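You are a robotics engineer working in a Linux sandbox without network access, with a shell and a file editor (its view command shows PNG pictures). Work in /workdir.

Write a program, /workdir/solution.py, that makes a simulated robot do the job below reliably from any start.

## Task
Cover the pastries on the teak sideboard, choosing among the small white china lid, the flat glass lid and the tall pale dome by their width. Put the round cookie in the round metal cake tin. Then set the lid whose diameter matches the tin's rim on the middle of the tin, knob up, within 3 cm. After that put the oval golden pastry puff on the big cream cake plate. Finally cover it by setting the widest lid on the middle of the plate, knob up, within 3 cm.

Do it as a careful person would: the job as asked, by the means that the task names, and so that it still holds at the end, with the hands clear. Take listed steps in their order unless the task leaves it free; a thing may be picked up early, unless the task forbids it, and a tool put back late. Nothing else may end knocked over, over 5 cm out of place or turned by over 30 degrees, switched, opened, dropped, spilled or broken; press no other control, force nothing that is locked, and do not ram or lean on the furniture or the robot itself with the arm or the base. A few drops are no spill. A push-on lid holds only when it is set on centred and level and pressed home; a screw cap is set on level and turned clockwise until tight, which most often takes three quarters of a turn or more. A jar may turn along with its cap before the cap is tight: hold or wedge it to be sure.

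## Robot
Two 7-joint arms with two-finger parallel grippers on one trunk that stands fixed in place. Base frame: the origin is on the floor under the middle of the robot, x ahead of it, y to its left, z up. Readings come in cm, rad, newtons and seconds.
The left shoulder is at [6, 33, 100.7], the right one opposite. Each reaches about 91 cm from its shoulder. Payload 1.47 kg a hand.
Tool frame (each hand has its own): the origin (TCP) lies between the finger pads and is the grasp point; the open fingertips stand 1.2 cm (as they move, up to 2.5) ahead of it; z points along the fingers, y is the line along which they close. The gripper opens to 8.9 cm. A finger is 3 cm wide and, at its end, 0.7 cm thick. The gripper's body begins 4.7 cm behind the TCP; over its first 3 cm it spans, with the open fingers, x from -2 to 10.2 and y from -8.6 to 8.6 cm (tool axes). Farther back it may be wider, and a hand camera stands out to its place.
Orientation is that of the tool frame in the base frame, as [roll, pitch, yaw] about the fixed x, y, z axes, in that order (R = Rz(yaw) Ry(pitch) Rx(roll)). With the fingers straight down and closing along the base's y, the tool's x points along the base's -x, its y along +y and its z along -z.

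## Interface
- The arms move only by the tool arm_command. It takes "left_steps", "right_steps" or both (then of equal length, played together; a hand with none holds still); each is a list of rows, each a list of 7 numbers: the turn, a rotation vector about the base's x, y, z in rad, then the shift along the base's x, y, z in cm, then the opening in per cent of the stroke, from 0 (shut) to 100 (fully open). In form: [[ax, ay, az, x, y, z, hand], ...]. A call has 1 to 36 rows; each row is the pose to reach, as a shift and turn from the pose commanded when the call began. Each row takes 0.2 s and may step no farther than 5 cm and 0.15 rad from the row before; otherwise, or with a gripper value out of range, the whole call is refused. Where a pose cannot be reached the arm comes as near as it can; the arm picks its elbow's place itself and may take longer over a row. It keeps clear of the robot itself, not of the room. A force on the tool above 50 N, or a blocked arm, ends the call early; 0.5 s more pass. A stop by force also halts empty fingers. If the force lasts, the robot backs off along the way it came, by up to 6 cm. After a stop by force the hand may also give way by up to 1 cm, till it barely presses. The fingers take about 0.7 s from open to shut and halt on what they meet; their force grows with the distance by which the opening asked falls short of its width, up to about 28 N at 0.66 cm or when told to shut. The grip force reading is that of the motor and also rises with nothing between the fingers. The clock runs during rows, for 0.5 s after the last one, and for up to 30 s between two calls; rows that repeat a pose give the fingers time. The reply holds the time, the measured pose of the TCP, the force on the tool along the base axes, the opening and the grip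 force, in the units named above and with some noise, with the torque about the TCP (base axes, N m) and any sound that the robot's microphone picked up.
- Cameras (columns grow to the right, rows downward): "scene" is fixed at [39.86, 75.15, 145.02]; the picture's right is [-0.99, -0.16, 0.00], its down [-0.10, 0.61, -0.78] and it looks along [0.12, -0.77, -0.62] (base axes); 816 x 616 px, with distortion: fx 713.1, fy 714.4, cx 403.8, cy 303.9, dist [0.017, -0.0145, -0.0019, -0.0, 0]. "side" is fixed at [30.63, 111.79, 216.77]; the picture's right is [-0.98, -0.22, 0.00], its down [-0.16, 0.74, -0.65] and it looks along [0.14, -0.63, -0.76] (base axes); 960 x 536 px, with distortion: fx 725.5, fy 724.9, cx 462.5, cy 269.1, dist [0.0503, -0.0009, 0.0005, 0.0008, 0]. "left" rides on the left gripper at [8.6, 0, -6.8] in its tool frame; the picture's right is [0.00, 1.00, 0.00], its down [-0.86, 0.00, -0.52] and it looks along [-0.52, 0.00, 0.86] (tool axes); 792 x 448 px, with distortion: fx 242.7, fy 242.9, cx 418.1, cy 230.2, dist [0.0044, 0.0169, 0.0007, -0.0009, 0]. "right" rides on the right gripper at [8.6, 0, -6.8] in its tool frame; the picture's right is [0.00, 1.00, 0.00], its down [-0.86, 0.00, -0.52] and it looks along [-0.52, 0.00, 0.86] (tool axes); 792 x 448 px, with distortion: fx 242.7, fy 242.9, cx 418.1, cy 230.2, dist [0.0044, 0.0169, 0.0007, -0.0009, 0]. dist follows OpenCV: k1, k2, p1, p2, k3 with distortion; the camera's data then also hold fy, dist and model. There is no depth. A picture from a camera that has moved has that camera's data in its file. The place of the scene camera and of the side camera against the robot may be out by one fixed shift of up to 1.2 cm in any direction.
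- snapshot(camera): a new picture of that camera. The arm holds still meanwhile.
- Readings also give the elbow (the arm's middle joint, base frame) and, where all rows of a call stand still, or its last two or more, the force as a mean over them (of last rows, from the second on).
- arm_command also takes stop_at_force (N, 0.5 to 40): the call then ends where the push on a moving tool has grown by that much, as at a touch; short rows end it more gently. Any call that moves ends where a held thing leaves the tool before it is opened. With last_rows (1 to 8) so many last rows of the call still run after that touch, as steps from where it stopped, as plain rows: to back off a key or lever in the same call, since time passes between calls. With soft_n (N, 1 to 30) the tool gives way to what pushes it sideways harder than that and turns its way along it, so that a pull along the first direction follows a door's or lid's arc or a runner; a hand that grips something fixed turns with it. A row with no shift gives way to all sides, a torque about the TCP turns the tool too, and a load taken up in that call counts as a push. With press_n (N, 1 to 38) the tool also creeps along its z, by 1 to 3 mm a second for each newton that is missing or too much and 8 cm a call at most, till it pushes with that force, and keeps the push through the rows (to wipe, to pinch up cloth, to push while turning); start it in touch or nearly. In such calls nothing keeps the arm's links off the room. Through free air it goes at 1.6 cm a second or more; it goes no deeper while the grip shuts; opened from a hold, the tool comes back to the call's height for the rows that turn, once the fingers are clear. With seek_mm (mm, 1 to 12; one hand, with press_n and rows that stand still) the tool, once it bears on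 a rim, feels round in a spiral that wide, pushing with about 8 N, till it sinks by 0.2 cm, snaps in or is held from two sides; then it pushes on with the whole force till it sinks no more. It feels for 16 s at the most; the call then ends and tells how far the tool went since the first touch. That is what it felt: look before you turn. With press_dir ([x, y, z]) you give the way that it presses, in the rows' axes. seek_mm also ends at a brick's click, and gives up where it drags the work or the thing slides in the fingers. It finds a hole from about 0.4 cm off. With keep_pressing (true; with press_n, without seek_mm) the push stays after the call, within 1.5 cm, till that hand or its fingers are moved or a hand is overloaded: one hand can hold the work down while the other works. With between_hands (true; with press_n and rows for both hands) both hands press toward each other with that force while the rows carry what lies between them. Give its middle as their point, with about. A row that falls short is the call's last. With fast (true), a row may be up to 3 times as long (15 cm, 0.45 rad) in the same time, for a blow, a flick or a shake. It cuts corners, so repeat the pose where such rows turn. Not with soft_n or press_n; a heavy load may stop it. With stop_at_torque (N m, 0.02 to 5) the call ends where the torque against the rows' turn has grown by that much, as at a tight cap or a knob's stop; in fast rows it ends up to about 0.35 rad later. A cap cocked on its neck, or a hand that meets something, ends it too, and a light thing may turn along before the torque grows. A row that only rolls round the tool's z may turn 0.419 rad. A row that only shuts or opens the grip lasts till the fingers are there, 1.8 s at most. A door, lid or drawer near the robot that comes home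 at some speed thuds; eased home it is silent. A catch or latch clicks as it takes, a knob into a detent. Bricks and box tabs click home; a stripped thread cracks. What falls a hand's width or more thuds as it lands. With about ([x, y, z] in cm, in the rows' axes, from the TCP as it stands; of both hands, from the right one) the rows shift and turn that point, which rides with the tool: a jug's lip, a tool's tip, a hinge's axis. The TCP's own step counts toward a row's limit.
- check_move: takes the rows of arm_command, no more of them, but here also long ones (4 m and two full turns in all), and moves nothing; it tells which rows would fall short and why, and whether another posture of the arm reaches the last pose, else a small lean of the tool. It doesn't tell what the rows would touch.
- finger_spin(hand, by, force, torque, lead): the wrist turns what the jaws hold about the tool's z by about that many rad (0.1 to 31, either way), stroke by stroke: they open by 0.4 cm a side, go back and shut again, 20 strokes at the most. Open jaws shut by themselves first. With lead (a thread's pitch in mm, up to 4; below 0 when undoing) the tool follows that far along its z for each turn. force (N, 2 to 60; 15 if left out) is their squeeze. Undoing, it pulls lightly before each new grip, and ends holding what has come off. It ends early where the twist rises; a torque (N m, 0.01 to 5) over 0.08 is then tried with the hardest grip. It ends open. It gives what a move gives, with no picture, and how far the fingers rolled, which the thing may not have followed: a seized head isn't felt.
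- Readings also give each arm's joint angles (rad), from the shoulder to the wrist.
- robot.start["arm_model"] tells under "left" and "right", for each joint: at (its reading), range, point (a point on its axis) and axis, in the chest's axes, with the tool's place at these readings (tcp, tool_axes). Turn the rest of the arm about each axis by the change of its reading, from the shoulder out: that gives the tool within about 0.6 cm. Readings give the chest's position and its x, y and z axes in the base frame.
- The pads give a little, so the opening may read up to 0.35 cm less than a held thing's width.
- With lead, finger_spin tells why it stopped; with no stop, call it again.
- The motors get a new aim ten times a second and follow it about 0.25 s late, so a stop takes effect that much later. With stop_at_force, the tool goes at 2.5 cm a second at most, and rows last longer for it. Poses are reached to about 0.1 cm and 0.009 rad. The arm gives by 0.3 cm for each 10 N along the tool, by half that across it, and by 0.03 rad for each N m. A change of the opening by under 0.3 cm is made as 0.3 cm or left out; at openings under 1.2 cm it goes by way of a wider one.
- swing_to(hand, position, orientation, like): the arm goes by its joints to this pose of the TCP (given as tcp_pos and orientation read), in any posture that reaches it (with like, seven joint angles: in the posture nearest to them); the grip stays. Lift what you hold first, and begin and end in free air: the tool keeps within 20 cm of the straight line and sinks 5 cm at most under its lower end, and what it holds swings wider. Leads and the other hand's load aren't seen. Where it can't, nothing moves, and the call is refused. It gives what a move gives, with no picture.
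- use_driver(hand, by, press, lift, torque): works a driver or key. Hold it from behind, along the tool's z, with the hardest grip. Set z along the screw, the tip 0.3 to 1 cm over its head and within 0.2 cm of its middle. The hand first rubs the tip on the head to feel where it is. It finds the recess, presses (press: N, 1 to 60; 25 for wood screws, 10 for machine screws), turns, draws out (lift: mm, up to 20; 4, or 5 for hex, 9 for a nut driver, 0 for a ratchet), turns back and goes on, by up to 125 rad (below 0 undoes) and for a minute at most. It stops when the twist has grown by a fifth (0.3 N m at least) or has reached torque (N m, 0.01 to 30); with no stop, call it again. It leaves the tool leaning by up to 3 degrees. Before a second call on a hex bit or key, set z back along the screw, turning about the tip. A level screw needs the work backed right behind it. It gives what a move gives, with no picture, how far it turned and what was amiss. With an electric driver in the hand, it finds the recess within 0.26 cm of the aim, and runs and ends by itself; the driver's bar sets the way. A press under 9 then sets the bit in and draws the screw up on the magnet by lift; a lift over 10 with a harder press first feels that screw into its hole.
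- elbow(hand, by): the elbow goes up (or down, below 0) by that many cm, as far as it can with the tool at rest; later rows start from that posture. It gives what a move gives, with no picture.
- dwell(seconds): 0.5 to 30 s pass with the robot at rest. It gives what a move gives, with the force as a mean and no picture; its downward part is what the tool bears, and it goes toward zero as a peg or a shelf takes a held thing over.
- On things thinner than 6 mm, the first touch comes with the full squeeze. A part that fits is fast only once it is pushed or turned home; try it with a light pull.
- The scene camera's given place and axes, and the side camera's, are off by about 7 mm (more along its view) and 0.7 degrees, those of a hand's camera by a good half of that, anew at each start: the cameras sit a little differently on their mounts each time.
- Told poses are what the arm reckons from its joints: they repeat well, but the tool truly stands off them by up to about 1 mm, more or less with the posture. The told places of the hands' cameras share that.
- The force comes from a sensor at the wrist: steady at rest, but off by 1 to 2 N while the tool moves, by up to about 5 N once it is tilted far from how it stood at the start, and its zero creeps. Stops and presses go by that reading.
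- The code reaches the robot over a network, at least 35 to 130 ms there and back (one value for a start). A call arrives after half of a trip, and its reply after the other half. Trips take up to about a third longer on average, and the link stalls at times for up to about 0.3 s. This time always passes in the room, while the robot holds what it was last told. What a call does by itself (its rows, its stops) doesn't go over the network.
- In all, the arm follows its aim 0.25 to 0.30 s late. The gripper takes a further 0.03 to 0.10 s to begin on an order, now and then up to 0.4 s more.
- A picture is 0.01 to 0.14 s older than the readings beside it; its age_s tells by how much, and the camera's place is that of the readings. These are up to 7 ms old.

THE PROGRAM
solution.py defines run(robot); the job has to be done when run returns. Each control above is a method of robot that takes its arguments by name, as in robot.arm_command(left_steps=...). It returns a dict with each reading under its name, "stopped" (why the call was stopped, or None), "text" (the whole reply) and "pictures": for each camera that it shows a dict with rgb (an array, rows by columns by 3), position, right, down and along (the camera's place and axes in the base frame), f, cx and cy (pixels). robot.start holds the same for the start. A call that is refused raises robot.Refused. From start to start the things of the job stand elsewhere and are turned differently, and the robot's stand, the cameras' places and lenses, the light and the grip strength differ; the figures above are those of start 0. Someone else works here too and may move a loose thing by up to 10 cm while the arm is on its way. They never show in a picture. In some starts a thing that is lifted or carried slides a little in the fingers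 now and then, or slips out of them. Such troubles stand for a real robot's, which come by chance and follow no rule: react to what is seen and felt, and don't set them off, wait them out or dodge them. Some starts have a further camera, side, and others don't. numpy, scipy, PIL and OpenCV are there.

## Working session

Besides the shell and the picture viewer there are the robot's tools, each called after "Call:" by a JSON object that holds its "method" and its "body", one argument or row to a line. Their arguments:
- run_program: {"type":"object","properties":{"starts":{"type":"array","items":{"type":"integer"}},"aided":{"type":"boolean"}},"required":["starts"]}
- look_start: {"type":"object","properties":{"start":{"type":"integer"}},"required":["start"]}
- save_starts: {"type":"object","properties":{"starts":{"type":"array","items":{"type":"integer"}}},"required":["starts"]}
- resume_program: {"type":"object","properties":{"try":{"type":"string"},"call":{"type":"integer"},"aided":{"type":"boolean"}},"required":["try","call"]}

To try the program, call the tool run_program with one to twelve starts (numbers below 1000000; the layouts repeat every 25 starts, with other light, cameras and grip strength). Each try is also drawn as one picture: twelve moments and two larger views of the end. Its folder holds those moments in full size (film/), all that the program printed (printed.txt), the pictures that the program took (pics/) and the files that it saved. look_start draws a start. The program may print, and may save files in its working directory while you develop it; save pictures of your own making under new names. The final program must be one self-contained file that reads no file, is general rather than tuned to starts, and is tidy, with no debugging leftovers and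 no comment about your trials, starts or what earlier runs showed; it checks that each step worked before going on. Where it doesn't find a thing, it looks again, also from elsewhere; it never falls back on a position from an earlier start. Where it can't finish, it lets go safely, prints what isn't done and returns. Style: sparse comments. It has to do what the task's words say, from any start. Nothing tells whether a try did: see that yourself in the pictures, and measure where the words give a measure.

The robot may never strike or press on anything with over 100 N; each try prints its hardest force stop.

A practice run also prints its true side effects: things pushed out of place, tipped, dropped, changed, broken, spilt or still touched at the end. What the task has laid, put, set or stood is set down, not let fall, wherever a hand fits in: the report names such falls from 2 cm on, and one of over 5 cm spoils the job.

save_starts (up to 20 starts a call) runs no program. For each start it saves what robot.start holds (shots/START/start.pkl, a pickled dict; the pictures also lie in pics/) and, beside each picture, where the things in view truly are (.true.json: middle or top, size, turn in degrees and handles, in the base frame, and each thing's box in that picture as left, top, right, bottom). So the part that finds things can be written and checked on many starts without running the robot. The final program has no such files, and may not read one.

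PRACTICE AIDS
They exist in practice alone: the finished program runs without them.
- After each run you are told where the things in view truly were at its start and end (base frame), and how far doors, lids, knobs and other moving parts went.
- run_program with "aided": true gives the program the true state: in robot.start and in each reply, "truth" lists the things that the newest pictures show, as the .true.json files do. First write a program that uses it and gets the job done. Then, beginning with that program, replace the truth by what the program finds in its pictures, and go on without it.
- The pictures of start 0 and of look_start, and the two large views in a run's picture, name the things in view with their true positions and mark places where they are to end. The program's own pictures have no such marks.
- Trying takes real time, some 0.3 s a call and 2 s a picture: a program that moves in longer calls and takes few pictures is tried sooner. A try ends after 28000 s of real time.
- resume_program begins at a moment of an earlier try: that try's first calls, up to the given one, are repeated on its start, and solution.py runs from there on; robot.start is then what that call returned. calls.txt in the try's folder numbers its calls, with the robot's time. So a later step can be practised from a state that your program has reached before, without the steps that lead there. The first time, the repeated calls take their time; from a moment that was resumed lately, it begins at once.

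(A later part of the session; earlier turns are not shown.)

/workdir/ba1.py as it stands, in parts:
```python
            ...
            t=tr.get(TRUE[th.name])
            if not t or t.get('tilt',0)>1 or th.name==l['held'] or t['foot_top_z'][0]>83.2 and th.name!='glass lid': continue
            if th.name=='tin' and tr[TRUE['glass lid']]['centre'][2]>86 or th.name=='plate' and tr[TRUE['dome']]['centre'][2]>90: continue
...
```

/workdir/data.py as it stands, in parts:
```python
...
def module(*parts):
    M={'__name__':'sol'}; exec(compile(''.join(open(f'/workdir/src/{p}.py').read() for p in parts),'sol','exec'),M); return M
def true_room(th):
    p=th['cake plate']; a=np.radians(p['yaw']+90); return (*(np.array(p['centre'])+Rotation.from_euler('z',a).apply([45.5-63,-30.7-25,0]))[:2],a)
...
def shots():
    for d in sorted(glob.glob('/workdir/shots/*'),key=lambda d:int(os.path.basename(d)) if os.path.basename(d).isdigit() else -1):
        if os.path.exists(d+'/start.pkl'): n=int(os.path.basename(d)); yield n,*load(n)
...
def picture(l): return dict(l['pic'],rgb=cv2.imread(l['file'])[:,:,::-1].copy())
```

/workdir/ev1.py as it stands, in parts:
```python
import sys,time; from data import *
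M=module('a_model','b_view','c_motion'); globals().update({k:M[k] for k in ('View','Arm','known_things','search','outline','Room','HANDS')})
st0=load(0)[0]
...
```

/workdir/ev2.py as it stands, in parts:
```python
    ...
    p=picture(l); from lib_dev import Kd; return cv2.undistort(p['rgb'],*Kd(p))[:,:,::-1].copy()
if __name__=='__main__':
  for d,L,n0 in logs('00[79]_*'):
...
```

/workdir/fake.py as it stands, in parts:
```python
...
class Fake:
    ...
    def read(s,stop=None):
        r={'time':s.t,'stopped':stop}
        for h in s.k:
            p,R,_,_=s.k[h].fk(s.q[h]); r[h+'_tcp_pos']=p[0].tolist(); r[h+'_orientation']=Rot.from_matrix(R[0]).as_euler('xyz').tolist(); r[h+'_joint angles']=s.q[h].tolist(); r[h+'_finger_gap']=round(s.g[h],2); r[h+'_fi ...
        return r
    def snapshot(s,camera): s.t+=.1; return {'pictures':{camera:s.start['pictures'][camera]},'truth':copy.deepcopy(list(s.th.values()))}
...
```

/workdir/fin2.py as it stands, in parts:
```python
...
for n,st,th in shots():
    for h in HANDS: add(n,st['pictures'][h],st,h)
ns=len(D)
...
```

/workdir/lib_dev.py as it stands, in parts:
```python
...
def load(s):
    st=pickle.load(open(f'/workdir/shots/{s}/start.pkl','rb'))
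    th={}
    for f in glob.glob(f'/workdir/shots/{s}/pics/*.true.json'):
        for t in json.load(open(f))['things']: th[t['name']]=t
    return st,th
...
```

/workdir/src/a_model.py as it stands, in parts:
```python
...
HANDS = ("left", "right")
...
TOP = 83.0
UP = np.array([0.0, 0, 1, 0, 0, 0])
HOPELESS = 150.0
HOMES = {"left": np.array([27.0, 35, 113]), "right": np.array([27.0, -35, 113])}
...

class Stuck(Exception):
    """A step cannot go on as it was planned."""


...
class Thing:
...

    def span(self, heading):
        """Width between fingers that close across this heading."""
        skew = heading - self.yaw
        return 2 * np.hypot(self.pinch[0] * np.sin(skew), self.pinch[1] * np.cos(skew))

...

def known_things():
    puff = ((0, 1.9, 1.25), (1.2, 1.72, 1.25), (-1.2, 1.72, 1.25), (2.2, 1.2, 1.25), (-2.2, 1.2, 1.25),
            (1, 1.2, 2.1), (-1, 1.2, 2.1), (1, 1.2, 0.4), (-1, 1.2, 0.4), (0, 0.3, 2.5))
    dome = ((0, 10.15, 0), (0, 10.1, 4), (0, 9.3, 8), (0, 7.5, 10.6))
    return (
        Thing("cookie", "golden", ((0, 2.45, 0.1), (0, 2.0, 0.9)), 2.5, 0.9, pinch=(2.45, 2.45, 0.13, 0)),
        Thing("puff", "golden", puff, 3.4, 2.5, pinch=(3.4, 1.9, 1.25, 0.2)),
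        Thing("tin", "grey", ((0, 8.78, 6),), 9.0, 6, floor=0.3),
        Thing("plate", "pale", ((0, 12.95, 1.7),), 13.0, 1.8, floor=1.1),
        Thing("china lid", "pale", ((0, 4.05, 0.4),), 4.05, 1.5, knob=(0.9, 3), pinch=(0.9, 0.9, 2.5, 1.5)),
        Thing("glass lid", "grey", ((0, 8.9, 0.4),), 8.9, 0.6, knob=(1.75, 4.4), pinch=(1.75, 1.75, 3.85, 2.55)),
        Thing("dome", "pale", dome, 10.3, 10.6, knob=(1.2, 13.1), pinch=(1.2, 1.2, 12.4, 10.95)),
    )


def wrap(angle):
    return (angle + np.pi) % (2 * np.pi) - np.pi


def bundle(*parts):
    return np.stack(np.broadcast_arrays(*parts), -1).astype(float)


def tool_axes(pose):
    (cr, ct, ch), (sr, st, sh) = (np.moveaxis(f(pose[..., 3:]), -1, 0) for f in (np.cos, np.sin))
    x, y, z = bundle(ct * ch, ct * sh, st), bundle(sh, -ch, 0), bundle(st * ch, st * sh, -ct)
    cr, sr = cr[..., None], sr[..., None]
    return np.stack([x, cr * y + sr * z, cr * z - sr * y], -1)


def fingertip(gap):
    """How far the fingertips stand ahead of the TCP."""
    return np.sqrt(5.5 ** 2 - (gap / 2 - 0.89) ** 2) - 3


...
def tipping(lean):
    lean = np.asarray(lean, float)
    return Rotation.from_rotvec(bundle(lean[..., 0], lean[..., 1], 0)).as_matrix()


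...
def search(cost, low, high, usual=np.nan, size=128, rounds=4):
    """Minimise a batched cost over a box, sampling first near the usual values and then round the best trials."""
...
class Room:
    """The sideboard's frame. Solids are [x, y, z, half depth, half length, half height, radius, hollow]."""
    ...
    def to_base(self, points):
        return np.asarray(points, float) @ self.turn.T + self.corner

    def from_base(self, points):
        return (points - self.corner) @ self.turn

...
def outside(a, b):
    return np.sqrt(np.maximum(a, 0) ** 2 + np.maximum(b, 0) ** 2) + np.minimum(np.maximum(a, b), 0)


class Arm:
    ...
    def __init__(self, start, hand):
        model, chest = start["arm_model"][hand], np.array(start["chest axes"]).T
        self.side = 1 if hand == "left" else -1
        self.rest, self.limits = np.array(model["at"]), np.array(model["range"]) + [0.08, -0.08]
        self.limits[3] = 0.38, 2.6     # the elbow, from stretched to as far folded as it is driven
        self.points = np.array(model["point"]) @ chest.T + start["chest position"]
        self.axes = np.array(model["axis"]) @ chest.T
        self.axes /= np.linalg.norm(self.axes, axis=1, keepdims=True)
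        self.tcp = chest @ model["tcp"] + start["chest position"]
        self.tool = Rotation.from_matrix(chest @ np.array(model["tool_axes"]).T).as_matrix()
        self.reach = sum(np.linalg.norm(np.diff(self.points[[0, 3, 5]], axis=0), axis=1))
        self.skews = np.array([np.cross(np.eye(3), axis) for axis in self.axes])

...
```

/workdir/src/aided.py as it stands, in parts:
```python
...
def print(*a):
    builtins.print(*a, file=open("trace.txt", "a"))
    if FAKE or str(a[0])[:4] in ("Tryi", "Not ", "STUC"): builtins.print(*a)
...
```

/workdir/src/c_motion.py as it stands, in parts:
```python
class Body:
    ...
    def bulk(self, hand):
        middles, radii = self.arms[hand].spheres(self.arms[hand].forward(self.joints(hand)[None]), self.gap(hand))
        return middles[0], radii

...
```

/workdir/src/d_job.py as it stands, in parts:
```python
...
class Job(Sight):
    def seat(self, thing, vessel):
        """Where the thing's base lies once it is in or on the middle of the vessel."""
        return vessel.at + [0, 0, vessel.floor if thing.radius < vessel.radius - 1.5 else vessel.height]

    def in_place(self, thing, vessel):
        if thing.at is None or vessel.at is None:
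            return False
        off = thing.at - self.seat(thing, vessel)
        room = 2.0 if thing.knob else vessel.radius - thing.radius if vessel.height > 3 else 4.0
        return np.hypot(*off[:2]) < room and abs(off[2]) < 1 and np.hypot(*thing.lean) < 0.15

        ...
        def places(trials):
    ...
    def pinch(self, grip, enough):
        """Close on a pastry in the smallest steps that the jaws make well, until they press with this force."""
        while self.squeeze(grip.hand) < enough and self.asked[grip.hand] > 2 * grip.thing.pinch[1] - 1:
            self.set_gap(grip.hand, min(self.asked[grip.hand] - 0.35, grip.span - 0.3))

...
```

```bash
cd /workdir; python - <<'E'
s=open('src/a_model.py').read()
a=s.index('def known_things'); b=s.index('def wrap')
s=s[:a]+'''def known_things():
    puff = ((0, 2.08, 1.38), (1.2, 1.95, 1.38), (-1.2, 1.95, 1.38), (2.2, 1.48, 1.38), (-2.2, 1.48, 1.38),
            (1, 1.58, 2.1), (-1, 1.58, 2.1), (1, 1.58, 0.4), (-1, 1.58, 0.4))
    dome = ((0, 10.4, 0), (0, 10.22, 4), (0, 9.92, 8), (0, 8.45, 10.5))
    return (
        Thing("cookie", "golden", ((0, 2.45, 0.22), (0, 2.03, 0.9)), 2.5, 0.9, pinch=(2.45, 2.45, 0.13, 0)),
        Thing("puff", "golden", puff, 3.4, 2.5, pinch=(3.4, 1.9, 1.25, 0.2)),
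        Thing("tin", "grey", ((0, 9.03, 5.9),), 9.0, 6, floor=0.3),
        Thing("plate", "pale", ((0, 13.9, 1.4),), 13.0, 1.8, floor=1.1),
        Thing("china lid", "pale", ((0, 4.15, 0.25),), 4.05, 1.5, knob=(0.9, 3), pinch=(0.9, 0.9, 2.5, 1.5)),
        Thing("glass lid", "grey", ((0, 9.3, 0.35),), 8.9, 0.6, knob=(1.75, 4.4), pinch=(1.75, 1.75, 3.85, 2.55)),
        Thing("dome", "pale", dome, 10.3, 10.6, knob=(1.2, 13.1), pinch=(1.2, 1.2, 12.4, 10.95)),
    )


'''+s[b:]
s=s.replace('''    def span(self, heading):''','''    def state(self):
        return np.array([*self.at, self.yaw, *self.lean, 1])

    def seat(self, thing):
        """Where another thing's base lies once it is in or on the middle of this one."""
        return self.at + [0, 0, self.floor if self.floor and thing.radius < self.radius - 1.5 else self.height]

    def span(self, heading):''')
s=s.replace('''

class Stuck''','''
# Edges to be matched in pictures: both ends, and the way out of the surface that ends there. Those of the
# room are given as above; those of a finger in the tool's axes, from the middle of its pad's tip.
LANDMARKS = {
    "wood": [[1.3, 2, 83, 1.3, 40, 83, -1, 0, 0], [1.3, 45, 83, 1.3, 84, 83, -1, 0, 0], [4, 0, 83, 20, 0, 83, 0, -1, 0]],
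    "pink": [[6, 0.3, 111.5, 31, 0.3, 111.5, 0, 0, -1], [33.1, 0.3, 113, 33.1, 0.3, 118, 1, 0, 0]],
}
FINGER = [[-1.28, -0.04, -3.14, -1.28, -0.04, -0.54, 0, -1, 0], [-0.88, 0.04, -0.04, 1.22, 0.04, -0.04, 0, -1, 0],
          [1.42, 0.15, -0.02, 1.42, 0.55, -0.02, 0, 0, 1], [1.62, 0.7, -0.54, 1.62, 0.7, -1.74, 0, 1, 0]]


class Stuck''',1)
open('src/a_model.py','w').write(s)
s=open('src/d_job.py').read()
a=s.index('    def seat(self'); b=s.index('    def in_place')
s=s[:a]+s[b:]
s=s.replace('self.seat(thing, vessel)','vessel.seat(thing)')
open('src/d_job.py','w').write(s)
E
cat > src/b_view.py <<'E'


def ramp(value, low, high):
    return np.clip((value - low) / (high - low), 0, 1)


def surfaces(colour):
    """How much each pixel looks like each kind of surface, from 0 to 1."""
    red, green, blue = cv2.split(colour)
    level = np.maximum(np.maximum(red, green), blue) + 8
    reddish, yellowish = (red - green) / level, (green - blue) / level
    plain = ramp(np.abs(reddish + yellowish), 0.42, 0.3) * ramp(np.abs(reddish), 0.22, 0.12)
    return {"golden": ramp(yellowish - reddish, -0.08, 0) * ramp(reddish + yellowish, 0.4, 0.5) * ramp(green, 20, 34),
            "wood": ramp(reddish, 0.14, 0.26) * ramp(yellowish - reddish, 0.1, 0) * ramp(yellowish, 0, 0.1),
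            "pink": ramp(reddish, 0.35, 0.55) * ramp(yellowish, -0.05, -0.15) * ramp(red, 40, 70),
            "black": ramp(level, 90, 50),
            "pale": plain * ramp(green, 70, 130),
            "grey": plain * ramp(green, 18, 36) * (1 - 0.7 * ramp(green, 140, 190))}


def across(edges, spread, count):
    """Points [probe, offset, xyz] on both sides of straight edges."""
    start, end, way_out = np.reshape(edges, (-1, 3, 1, 1, 3)).swapaxes(0, 1)
    offsets = spread * np.array([[-1], [-2.5], [1], [2.5]])
    return (start + np.linspace(0, 1, count)[:, None, None] * (end - start) + offsets * way_out).reshape(-1, 4, 3)


def outline(rings, states, eye, offsets, count):
    """Points [state, probe, offset, xyz] across the silhouette of a thing. A state is place, yaw, lean and scale."""
    turn = tipping(states[:, 4:6]) @ Rotation.from_euler("z", states[:, 3:4]).as_matrix()
    x, y, z = np.einsum("nab,na->bn", turn, eye - states[:, :3])[..., None, None]
    angles = np.arange(count)[:, None] * 2 * np.pi / count
    cos, sin, rings = np.cos(angles), np.sin(angles), np.array(rings, float)
    slope = ((rings[:, 0] - x) * cos - y * sin + rings[:, 1]) / np.maximum(z - rings[:, 2], 0.5)
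    shift, radius, height = np.moveaxis(rings[slope.argmax(-1)], -1, 0)[..., None]
    radius = radius * states[:, 6, None, None] + offsets
    local = bundle(shift + radius * cos, radius * sin, height).reshape(len(states), -1, 3)
    return (states[:, None, :3] + local @ turn.swapaxes(1, 2)).reshape(*radius.shape, 3)


class View:
    """One picture, freed of its distortion. What cannot be seen in it is NaN, and counts neither for nor against a match."""

    def __init__(self, picture):
        lens = np.array([[picture["f"], 0, picture["cx"]], [0, picture.get("fy", picture["f"]), picture["cy"]], [0, 0, 1]])
        rgb, dist = np.array(picture["rgb"], np.float32), np.array(picture.get("dist", np.zeros(5)), float)
        straight = cv2.initUndistortRectifyMap(lens, dist, None, lens, rgb.shape[1::-1], cv2.CV_32FC1)
        colour = cv2.remap(cv2.GaussianBlur(rgb, (0, 0), 0.7), *straight, cv2.INTER_LINEAR, borderValue=(np.nan,) * 3)
        self.eye, self.focal = np.array(picture["position"], float), picture["f"]
        self.matrix = lens @ [picture[axis] for axis in ("right", "down", "along")]
        self.kinds, self.shades = surfaces(colour), colour[..., ::2] + 10

    def blank(self, middles, radii):
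        height, width = self.shades.shape[:2]
        rows, columns = np.mgrid[2:height:4, 2:width:4]
        rays = (bundle(columns, rows, 1) @ np.linalg.inv(self.matrix).T).astype(np.float32)
        rays /= np.linalg.norm(rays, axis=-1, keepdims=True)
        middles = (middles - self.eye).astype(np.float32)
        tangents = (middles ** 2).sum(1) - radii ** 2
        blocked = (rays @ middles[tangents > 4].T > np.sqrt(tangents[tangents > 4])).any(-1)
        self.shades[cv2.resize(blocked.astype(np.uint8), (width, height), interpolation=cv2.INTER_NEAREST) > 0] = np.nan

    def pixels(self, points):
        image = (points - self.eye) @ self.matrix.T
        return np.clip(image[..., :2] / np.maximum(image[..., 2:], 0.1), -9999, 9999).astype(np.float32)

    def layer(self, kind, rivals=()):
        """What is needed to match one kind of surface, without the things that could be mistaken for it."""
        layer = np.dstack([self.shades, self.kinds[kind], self.kinds["wood"] * (1 - self.kinds[kind])])
        for thing in rivals:
            rim = self.pixels(outline(thing.rings, thing.state()[None], self.eye, np.array([0.4]), 24)[0, :, 0])
            cv2.fillConvexPoly(layer, cv2.convexHull(rim.astype(np.int32)), (np.nan,) * 4)
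        return layer

    def probe(self, layer, points):
        """For points [trial, probe, offset] across edges: the contrast, the kind and wood inside, and the kind outside."""
        pixels = self.pixels(points.reshape(len(points), -1, 3))
        values = cv2.remap(layer, pixels, None, cv2.INTER_LINEAR, borderValue=(np.nan,) * 4)
        inner, outer = np.moveaxis(values.reshape(*points.shape[:2], 2, -1, 4), (2, 4), (0, 1))
        level = np.maximum(inner[:2], outer[:2])
        step = np.abs(inner[:2] - outer[:2]) / np.maximum(level[..., :1], level[..., -1:])
        return ramp(step.max(0), 0.1, 0.6), inner[2], inner[3], outer[2]

    def match(self, layer, points):
        """From 1 where the kind of surface ends at these edges, to below 0 where bare wood shows instead."""
        contrast, own, wood, _ = self.probe(layer, points)
        return np.nan_to_num(contrast * own - 0.7 * wood).mean((1, 2))

    def likeness(self, layer, thing, states, slack=0):
        """How well the thing is seen in each state; with a slack of some cm the match is rough and quick."""
        pixel = np.linalg.norm(states[:, :3].mean(0) - self.eye) / self.focal
        spread = np.array([slack]) if slack else max(1.5 * pixel, 0.08 + 0.015 * thing.radius) * np.array([1, 2.5])
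        offsets, count = np.r_[-spread, spread], 16 if slack else 48
        rim = self.match(layer, outline(thing.rings, states, self.eye, offsets, count))
        if thing.colour != "grey" or not thing.knob:
            return rim
        dark_knob = outline([(0, thing.knob[0], thing.pinch[2])], states, self.eye, offsets, count // 2)
        contrast, glass, _, around = self.probe(layer, dark_knob)
        return 0.6 * rim + 0.4 * np.nan_to_num(contrast * around - glass).mean((1, 2))
E
cat > src/c_sight.py <<'E'


class Sight(Body):
    """Finds the room and the things in it."""

    def __init__(self, robot):
        super().__init__(robot)
        self.cameras = [camera for camera in robot.start["pictures"] if camera not in HANDS]
        self.errors = {camera: np.zeros(3) for camera in (*HANDS, *self.cameras)}
        self.trust, self.held = dict.fromkeys(HANDS, 0.4), None

    def view(self, camera, picture=None):
        view = View(picture or self.robot.snapshot(camera=camera)["pictures"][camera])
        if camera in HANDS:
            if self.trust[camera] < 0.85 and not self.held:
                self.align_with_fingers(camera, view)
            view.eye += tool_axes(self.pose(camera)) @ self.errors[camera]
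        else:
            view.eye += self.errors[camera]
        for hand in HANDS:
            middles, radii = self.bulk(hand)
            view.blank(middles, radii + (0.1 if hand == camera else 1))
        return view

    def align_with_fingers(self, hand, view):
        """Learn how a hand's camera sits on its mount from where it sees the fingers."""
        pose, gap, layer = self.pose(hand), self.gap(hand), view.layer("black")
        finger = across(FINGER, 0.075, 5) + [0, gap / 2, fingertip(gap)]
        points = np.r_[finger, finger * [1, -1, 1]]

        def cost(errors):
            return 0.02 * (errors ** 2).sum(1) - view.match(layer, (points - errors[:, None, None]) @ tool_axes(pose).T + pose[:3])

        error, value = search(cost, [-1.3] * 3, [1.3] * 3, size=192, rounds=7)
        if -value > self.trust[hand]:
            self.errors[hand], self.trust[hand] = error, -value

    def align_with_things(self, camera, view):
        """Learn the error of a fixed camera from the things that a hand's camera has placed."""
        layers = {thing: view.layer(thing.colour) for thing in self.things if thing.at is not None}

        def cost(errors, slack):
            shifts = np.c_[errors, np.zeros((len(errors), 4))]
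            return -sum(view.likeness(layer, thing, thing.state() - shifts, slack) for thing, layer in layers.items())

        rough, _ = search(lambda errors: cost(errors, 0.9), [-3.5] * 3, [3.5] * 3)
        self.errors[camera], _ = search(lambda errors: cost(errors, 0), rough - 1.5, rough + 1.5, size=64, rounds=5)
        view.eye += self.errors[camera]

    def find_room(self, views):
        layers = [(view, view.layer(kind), edges) for view in views for kind, edges in LANDMARKS.items()]

        def cost(frames, spread, count):
            turns = Rotation.from_euler("z", np.radians(frames[:, 2:])).as_matrix()
            corners = bundle(frames[:, 0], frames[:, 1], 0)[:, None, None]
            return -sum(len(edges) * view.match(layer, across(edges, spread, count) @ turns.swapaxes(1, 2)[:, None] + corners)
                        for view, layer, edges in layers)

        if self.room:
            frame = np.array([*self.room.corner[:2], np.degrees(self.room.heading)])
        else:
            frame, _ = search(lambda frames: cost(frames, 3, 4), [10, -80, -65], [75, 10, 65], size=1024, rounds=5)
        for spread in (1, 0.3):
            reach = spread * np.array([5, 7, 6])
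            frame, value = search(lambda frames: cost(frames, spread, 10), frame - reach, frame + reach)
        self.room = Room(*frame[:2], np.radians(frame[2]))
        return -value

    def resting(self, thing, places):
        """The height at which the thing would lie at each of these places."""
        level = np.full(len(places), TOP)
        for under in self.things:
            if (thing.pinch and under.at is not None and under not in (thing, self.held and self.held.thing)
                    and under.radius > max(4, 0.8 * thing.radius) and (thing.at is None or under.at[2] < thing.at[2] + 0.5)):
                inside = np.linalg.norm(places[:, :2] - under.at[:2], axis=1) < under.radius
                level[inside] = np.maximum(level[inside], under.seat(thing)[2])
        return level

    def guesses(self, thing):
        """States spread over the sideboard, or round the thing's last place, and their spacing."""
        step = 0.6 + 0.1 * thing.radius
        yaws = np.arange(0, np.pi, np.pi / 4 if any(shift for shift, _, _ in thing.rings) else np.pi)
        depth, along, yaw = (part.ravel() for part in np.meshgrid(np.arange(2, 46, step), np.arange(0, 88, step), yaws))
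        states = np.c_[self.room.to_base(bundle(depth, along, 0)), bundle(yaw, 0, 0, 1)]
        if thing.at is not None:
            states = states[np.linalg.norm(states[:, :2] - thing.at[:2], axis=1) < 15]
        return states, np.array([step, step, 0, 0.4 * (len(yaws) > 1), 0, 0, 0])

    def find(self, thing, views, measure=False):
        """Update where the thing lies, and if asked its width; False if it is not seen."""
        rivals = [item for item in self.things if item is not thing and item.at is not None and not item.floor
                  and (item.colour == thing.colour or self.held and item is self.held.thing)]
        layers = [view.layer(thing.colour, rivals) for view in views]

        def cost(states, slack=0):
            states[:, 2] = self.resting(thing, states)
            seen = np.array([view.likeness(layer, thing, states, slack) for view, layer in zip(views, layers)])
            return -(seen * np.abs(seen)).sum(0)

        def refined(state):
            reach = 1.3 * spacing + [0, 0, 0, 0, 0, 0, 0.08 * measure]
            return search(cost, state - reach, state + reach, state, size=96 if measure else 48, rounds=5)

        states, spacing = self.guesses(thing)
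        best, value = (None, 0) if thing.at is None else refined(thing.state())
        if value > -0.3 * len(views):
            rough = cost(states, 0.7 * spacing[0])
            for _ in range(3):
                peak = states[rough.argmin()]
                rough[np.linalg.norm(states[:, :2] - peak[:2], axis=1) < 2.5 * spacing[0]] = np.inf
                best, value = min((best, value), refined(peak), key=lambda fit: fit[1])
        self.value = value
        if value > -SEEN ** 2:
            return False
        thing.at, thing.yaw, thing.lean = best[:3], best[3], tuple(best[4:6])
        if measure:
            thing.width = 2 * thing.rings[0][1] * best[6]
        return True

    def look(self, things, afar=True):
        """Look for the things with the camera of the hand at work, and the fixed ones; gives those that were seen."""
        views = [self.view(camera) for camera in [self.hand] + afar * self.cameras]
        return [thing for thing in things if self.find(thing, views)]
E
sed -i 's/^HOPELESS = 150.0/HOPELESS = 150.0\nSEEN = 0.35/' src/a_model.py
cat > ev3.py <<'E'
import sys,time; from data import *
M=module('a_model','b_view','c_motion','c_sight'); globals().update({k:v for k,v in M.items() if k[0]!='_'})
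class Rb:
    def __init__(s,st): s.start=st
def tstate(t,name): return np.array([*t['centre'][:2],t['foot_top_z'][0],np.radians(t['yaw'])*(name=='puff'),0,0,1])
if __name__=='__main__':
  for n,st,th in shots():
    for cams in (['scene','left','right'],):
        S=Sight(Rb(st)); t0=time.process_time(); V=[S.view(c,st['pictures'][c]) for c in cams]; t1=time.process_time(); val=S.find_room(V); t2=time.process_time()
        tr=Room(*true_room(th)); e=tr.from_base(S.room.to_base([20,10,0]))-[20,10,0]; o=f"{n:2} room {val:.1f} {e[:2]} {np.degrees(S.room.heading-tr.heading):.1f} |"
        for thing in S.things[::-1]:
            ok=S.find(thing,V); t=th.get(TRUE[thing.name]); o+=f" {thing.name[:2]} {np.sqrt(max(0,-S.value)):.2f}:"+('---' if not ok else '???' if not t else f"{np.linalg.norm(thing.at[:2]-t['centre'][:2]):.1f}")
        print(o,f"t {t1-t0:.1f} {t2-t1:.1f} {time.process_time()-t2:.1f}")
E
python ev3.py
```

```text
 0 room 4.5 [-1.45 -0.08] 0.0 | do 0.77:0.4 gl 0.92:0.6 ch 1.30:??? pl 1.29:0.5 ti 0.66:0.4 pu 1.30:0.2 co 1.35:0.2 t 0.3 0.6 1.9
 1 room 4.2 [ 0.8 -2. ] -0.2 | do 0.95:0.0 gl 0.58:0.4 ch 0.92:0.2 pl 1.15:0.3 ti 0.89:0.2 pu 1.34:0.2 co 1.38:0.2 t 0.2 0.5 1.7
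 2 room 4.7 [ 0.38 -1.62] -0.2 | do 0.89:0.4 gl 0.76:0.3 ch 1.28:??? pl 1.13:0.8 ti 0.59:1.1 pu 1.36:0.3 co 1.34:0.2 t 0.2 0.5 1.7
 3 room 3.6 [-0.28 -1.3 ] -0.6 | do 0.91:1.4 gl 0.54:1.4 ch 0.98:0.4 pl 0.94:0.2 ti 0.48:1.2 pu 1.07:0.5 co 1.14:0.3 t 0.2 0.6 1.8
 4 room 4.0 [-1.82 -5.18] -2.3 | do 0.78:0.5 gl 0.50:2.3 ch 1.00:0.4 pl 0.96:0.4 ti 0.82:0.2 pu 1.16:0.5 co 1.20:0.3 t 0.2 0.5 1.7
 5 room 5.0 [-2.22 -2.94] -0.8 | do 0.89:1.7 gl 0.85:1.4 ch 1.04:??? pl 1.15:1.0 ti 0.83:1.7 pu 1.29:0.4 co 1.34:0.3 t 0.2 0.5 1.7
 6 room 5.2 [ 0.35 -0.94] 0.2 | do 0.87:0.9 gl 0.87:0.8 ch 1.27:??? pl 1.14:0.6 ti 0.82:0.7 pu 1.31:0.2 co 1.32:0.4 t 0.2 0.5 1.7
 7 room 5.1 [ 0.78 -0.27] -0.0 | do 0.99:1.0 gl 0.52:0.8 ch 0.95:0.4 pl 1.12:0.9 ti 0.61:0.4 pu 1.17:0.3 co 1.32:0.2 t 0.2 0.5 1.8
 8 room 5.6 [ 0.22 -3.99] -0.0 | do 0.84:2.1 gl 0.69:1.3 ch 1.39:0.8 pl 1.15:0.7 ti 0.70:1.9 pu 1.19:0.2 co 1.29:0.4 t 0.2 0.5 1.5
 9 room 4.5 [ 0.44 -0.41] -0.9 | do 0.76:1.1 gl 0.50:1.3 ch 1.04:0.3 pl 1.05:0.1 ti 0.58:0.3 pu 1.23:0.4 co 1.27:0.1 t 0.2 0.6 1.8
10 room 1.7 [28.37 38.23] -10.2 | do 0.07:--- gl 0.26:--- ch 0.39:45.4 pl 0.00:--- ti 0.17:--- pu 0.16:--- co 0.13:--- t 0.2 0.4 1.8
11 room 4.7 [-1.9 -1.5] 0.1 | do 1.01:0.3 gl 0.56:0.5 ch 0.97:??? pl 1.06:0.8 ti 0.71:0.7 pu 1.20:0.4 co 1.02:0.2 t 0.2 0.4 1.6
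12 room 3.7 [-3.53 -0.59] 0.1 | do 1.03:0.6 gl 1.04:1.1 ch 1.39:0.7 pl 1.35:0.9 ti 0.75:1.0 pu 1.22:0.2 co 1.39:0.5 t 0.2 0.6 1.3
13 room 3.8 [-2.58 -4.78] 0.1 | do 0.73:0.2 gl 0.69:0.4 ch 1.10:0.4 pl 1.01:0.4 ti 0.68:0.2 pu 1.23:0.3 co 1.32:0.1 t 0.2 0.4 1.3
14 room 4.0 [-0.31 -0.68] -0.2 | do 1.09:0.2 gl 0.79:0.3 ch 1.05:0.2 pl 1.18:0.2 ti 0.80:0.3 pu 1.37:0.3 co 1.33:0.1 t 0.2 0.4 1.4
15 room 4.2 [-0.73 -1.64] -1.1 | do 0.87:0.5 gl 0.90:0.7 ch 1.46:0.5 pl 1.33:0.4 ti 0.66:0.6 pu 1.19:0.5 co 1.29:0.4 t 0.3 0.6 1.9
16 room 5.3 [ 0.43 -0.76] -0.3 | do 0.87:0.2 gl 0.84:0.8 ch 1.11:??? pl 1.14:0.7 ti 0.78:1.0 pu 1.25:0.2 co 1.25:0.2 t 0.2 0.6 1.8
17 room 5.0 [-2.42 -3.83] -0.8 | do 0.94:3.5 gl 0.57:0.2 ch 1.08:0.3 pl 0.95:0.2 ti 0.72:3.3 pu 1.26:0.2 co 1.36:0.1 t 0.2 0.5 1.8
18 room 5.0 [ 0.87 -3.99] 0.5 | do 0.88:0.2 gl 0.69:0.4 ch 1.23:0.2 pl 1.11:0.6 ti 0.62:1.8 pu 1.22:0.3 co 1.25:0.1 t 0.2 0.5 1.7
19 room 4.8 [-0.16 -2.53] -1.2 | do 0.78:1.7 gl 0.51:1.9 ch 1.21:0.3 pl 0.91:0.6 ti 0.48:1.2 pu 1.20:0.7 co 1.15:0.4 t 0.2 0.5 1.8
20 room 4.1 [-0.1  -0.34] -0.9 | do 1.02:0.8 gl 0.75:0.9 ch 0.97:0.3 pl 1.24:0.7 ti 0.86:0.7 pu 1.33:0.3 co 1.32:0.3 t 0.2 0.6 1.8
21 room 4.7 [-2.1   7.28] 0.4 | do 0.89:0.5 gl 0.63:0.2 ch 1.00:0.3 pl 1.13:0.1 ti 0.84:0.1 pu 0.66:10.1 co 0.16:--- t 0.2 0.6 1.8
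22 room 4.2 [ 0.37 -0.98] -0.5 | do 0.84:0.4 gl 0.62:0.8 ch 1.07:??? pl 1.02:0.2 ti 0.69:0.6 pu 1.24:0.2 co 1.30:0.5 t 0.2 0.6 1.9
23 room 4.3 [-1.83  0.42] 1.7 | do 0.95:0.2 gl 0.75:0.3 ch 1.29:??? pl 1.23:0.3 ti 0.83:0.4 pu 1.44:0.3 co 1.43:0.1 t 0.3 0.5 1.8
24 room 4.6 [-2.69  2.5 ] 0.3 | do 0.78:0.2 gl 0.55:0.1 ch 1.32:0.3 pl 1.08:0.3 ti 0.68:0.1 pu 1.32:0.3 co 1.30:0.0 t 0.2 0.5 1.7
25 room 3.6 [-0.56 -0.46] -0.1 | do 0.90:0.9 gl 0.81:0.4 ch 1.13:0.1 pl 1.26:0.2 ti 0.65:0.3 pu 1.34:0.1 co 1.31:0.0 t 0.2 0.5 1.7
35 room 1.5 [10.04 49.37] 93.3 | do 0.43:47.2 gl 0.16:--- ch 1.15:??? pl 0.60:0.7 ti 0.32:--- pu 0.68:57.9 co 0.51:32.5 t 0.2 0.6 1.9
44 room 3.6 [-2.49  0.57] 5.7 | do 0.89:0.5 gl 0.74:0.8 ch 1.20:0.5 pl 1.01:0.6 ti 0.42:0.7 pu 1.32:0.7 co 1.38:0.5 t 0.3 0.7 2.2
50 room 4.4 [-0.57 -0.47] -1.1 | do 0.91:1.0 gl 0.74:1.1 ch 1.10:0.1 pl 1.12:1.1 ti 0.64:0.3 pu 1.36:0.4 co 1.35:0.1 t 0.2 0.6 1.8
60 room 1.2 [21.57 45.63] 29.1 | do 0.09:--- gl 0.30:--- ch 0.57:??? pl 1.07:0.7 ti 0.30:--- pu 0.40:96.9 co 0.26:--- t 0.2 0.6 2.0
```

```bash
cd /workdir; cat > lm.py <<'E'
from ev3 import *; from ev2 import und
ims=[]
for n in map(int,sys.argv[1:]):
    st,th=load(n); S=Sight(Rb(st)); tr=Room(*true_room(th)); row=[]
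    for c in ('scene','left','right'):
        p=st['pictures'][c]; v=S.view(c,p); from lib_dev import Kd; im=(255*(cv2.undistort(p['rgb'],*Kd(p))[:,:,::-1]/255)**.7).astype(np.uint8); im[np.isnan(v.shades[...,0])]//=2
        for k,E in LANDMARKS.items():
            for q in v.pixels(tr.to_base(across(E,0,10)[:,0])): cv2.circle(im,(int(q[0]),int(q[1])),3,(0,255,0),-1)
        row.append(cv2.resize(im,(int(im.shape[1]*300/im.shape[0]),300),interpolation=cv2.INTER_AREA))
    ims.append(np.hstack(row))
W=max(i.shape[1] for i in ims); cv2.imwrite('m.png',np.vstack([np.pad(i,((0,0),(0,W-i.shape[1]),(0,0))) for i in ims]))
E
python lm.py 10 35 21 13
```

```text
(no output)
```

View /workdir/m.png

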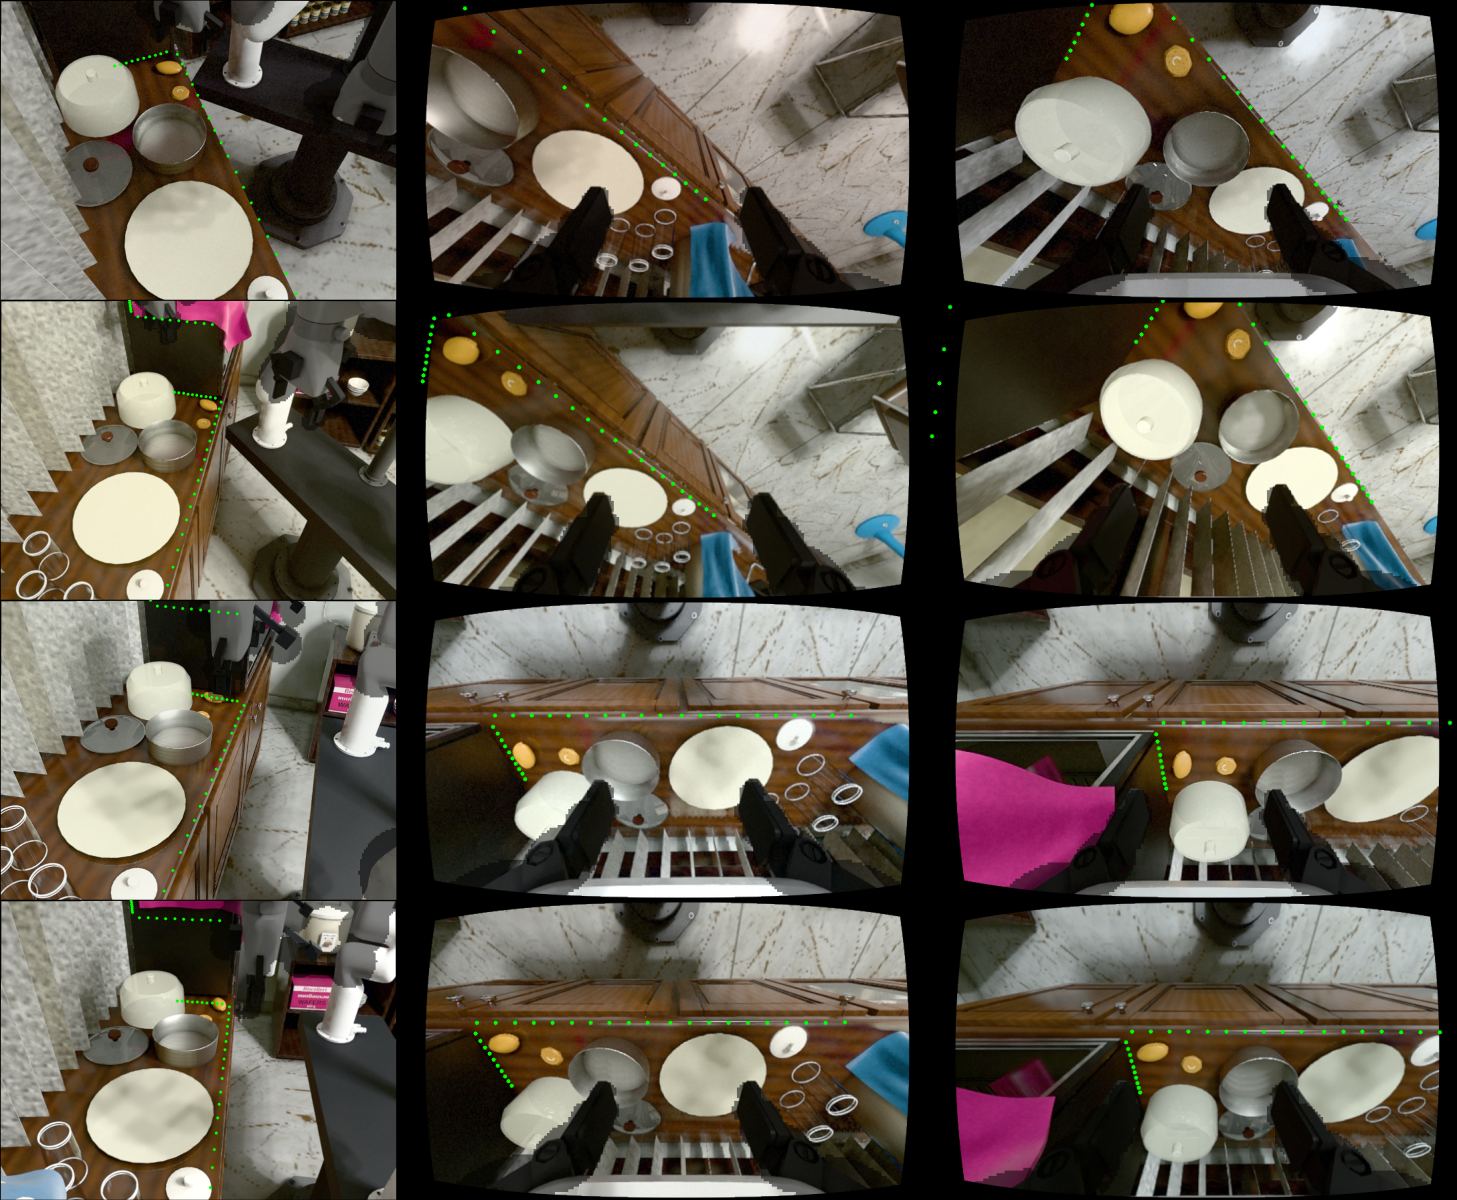

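```bash
cd /workdir; cat > ortho2.py <<'E'
from ev3 import *
print(sorted({tuple(np.round(true_room(th),2)) for n,st,th in shots()}, key=lambda r:r[2])[:2])
K=5
def grid(a,b): return np.meshgrid(np.arange(a[0],a[1],np.sign(a[1]-a[0])/K),np.arange(b[0],b[1],np.sign(b[1]-b[0])/K))
PL={}
v,u=grid((130,-70),(30,-15)); PL['floor']=(np.stack([u,v,0*u],-1),(130,-70),(30,-15))
v,u=grid((130,-70),(55,-8)); PL['top']=(np.stack([u,v,0*u+83],-1),(130,-70),(55,-8))
u,z=grid((50,-15),(125,78)); PL['oven']=(np.stack([u,0*u,z],-1),(50,-15),(125,78)); PL['cloth']=(np.stack([u,0*u+90,z],-1),(50,-15),(125,78))
acc={k:[0,0] for k in PL}
for n,st,th in shots():
    S=Sight(Rb(st)); room=Room(*true_room(th))
    for c in HANDS:
        p=st['pictures'][c]; vw=S.view(c,p); from lib_dev import Kd; im=cv2.undistort(p['rgb'],*Kd(p)).astype(np.float32); im[np.isnan(vw.shades[...,0])]=np.nan
        for k,(P,_,_) in PL.items():
            w=cv2.remap(im,vw.pixels(room.to_base(P)),None,cv2.INTER_LINEAR,borderValue=(np.nan,)*3); acc[k][0]=acc[k][0]+np.nan_to_num(w); acc[k][1]=acc[k][1]+~np.isnan(w)
ims={}
for k,(P,a,b) in PL.items():
    im=(255*(acc[k][0]/np.maximum(acc[k][1],1)/255)**.6).astype(np.uint8)[:,:,::-1].copy()
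    for x in range(a[0]//10*10,a[1],-10): X=(a[0]-x)*K; cv2.putText(im,str(x),(X,im.shape[0]-3),0,.35,(0,255,0),1); im[::6,X]=(0,255,0)
    for y in range(b[0]//10*10,b[1],-10): Y=(b[0]-y)*K; cv2.putText(im,str(y),(0,Y),0,.35,(0,255,0),1); im[Y,::6]=(0,255,0)
    ims[k]=im
r=np.hstack([ims['oven'],ims['cloth']]); cv2.imwrite('m.png',cv2.resize(np.vstack([ims['floor'],ims['top'],np.pad(r,((0,0),(0,1000-r.shape[1]),(0,0)))]),None,fx=1.3,fy=1.3))
E
python ortho2.py
```

```text
[(np.float64(14.04), np.float64(-50.31), np.float64(-0.79)), (np.float64(45.5), np.float64(-30.7), np.float64(0.0))]
```

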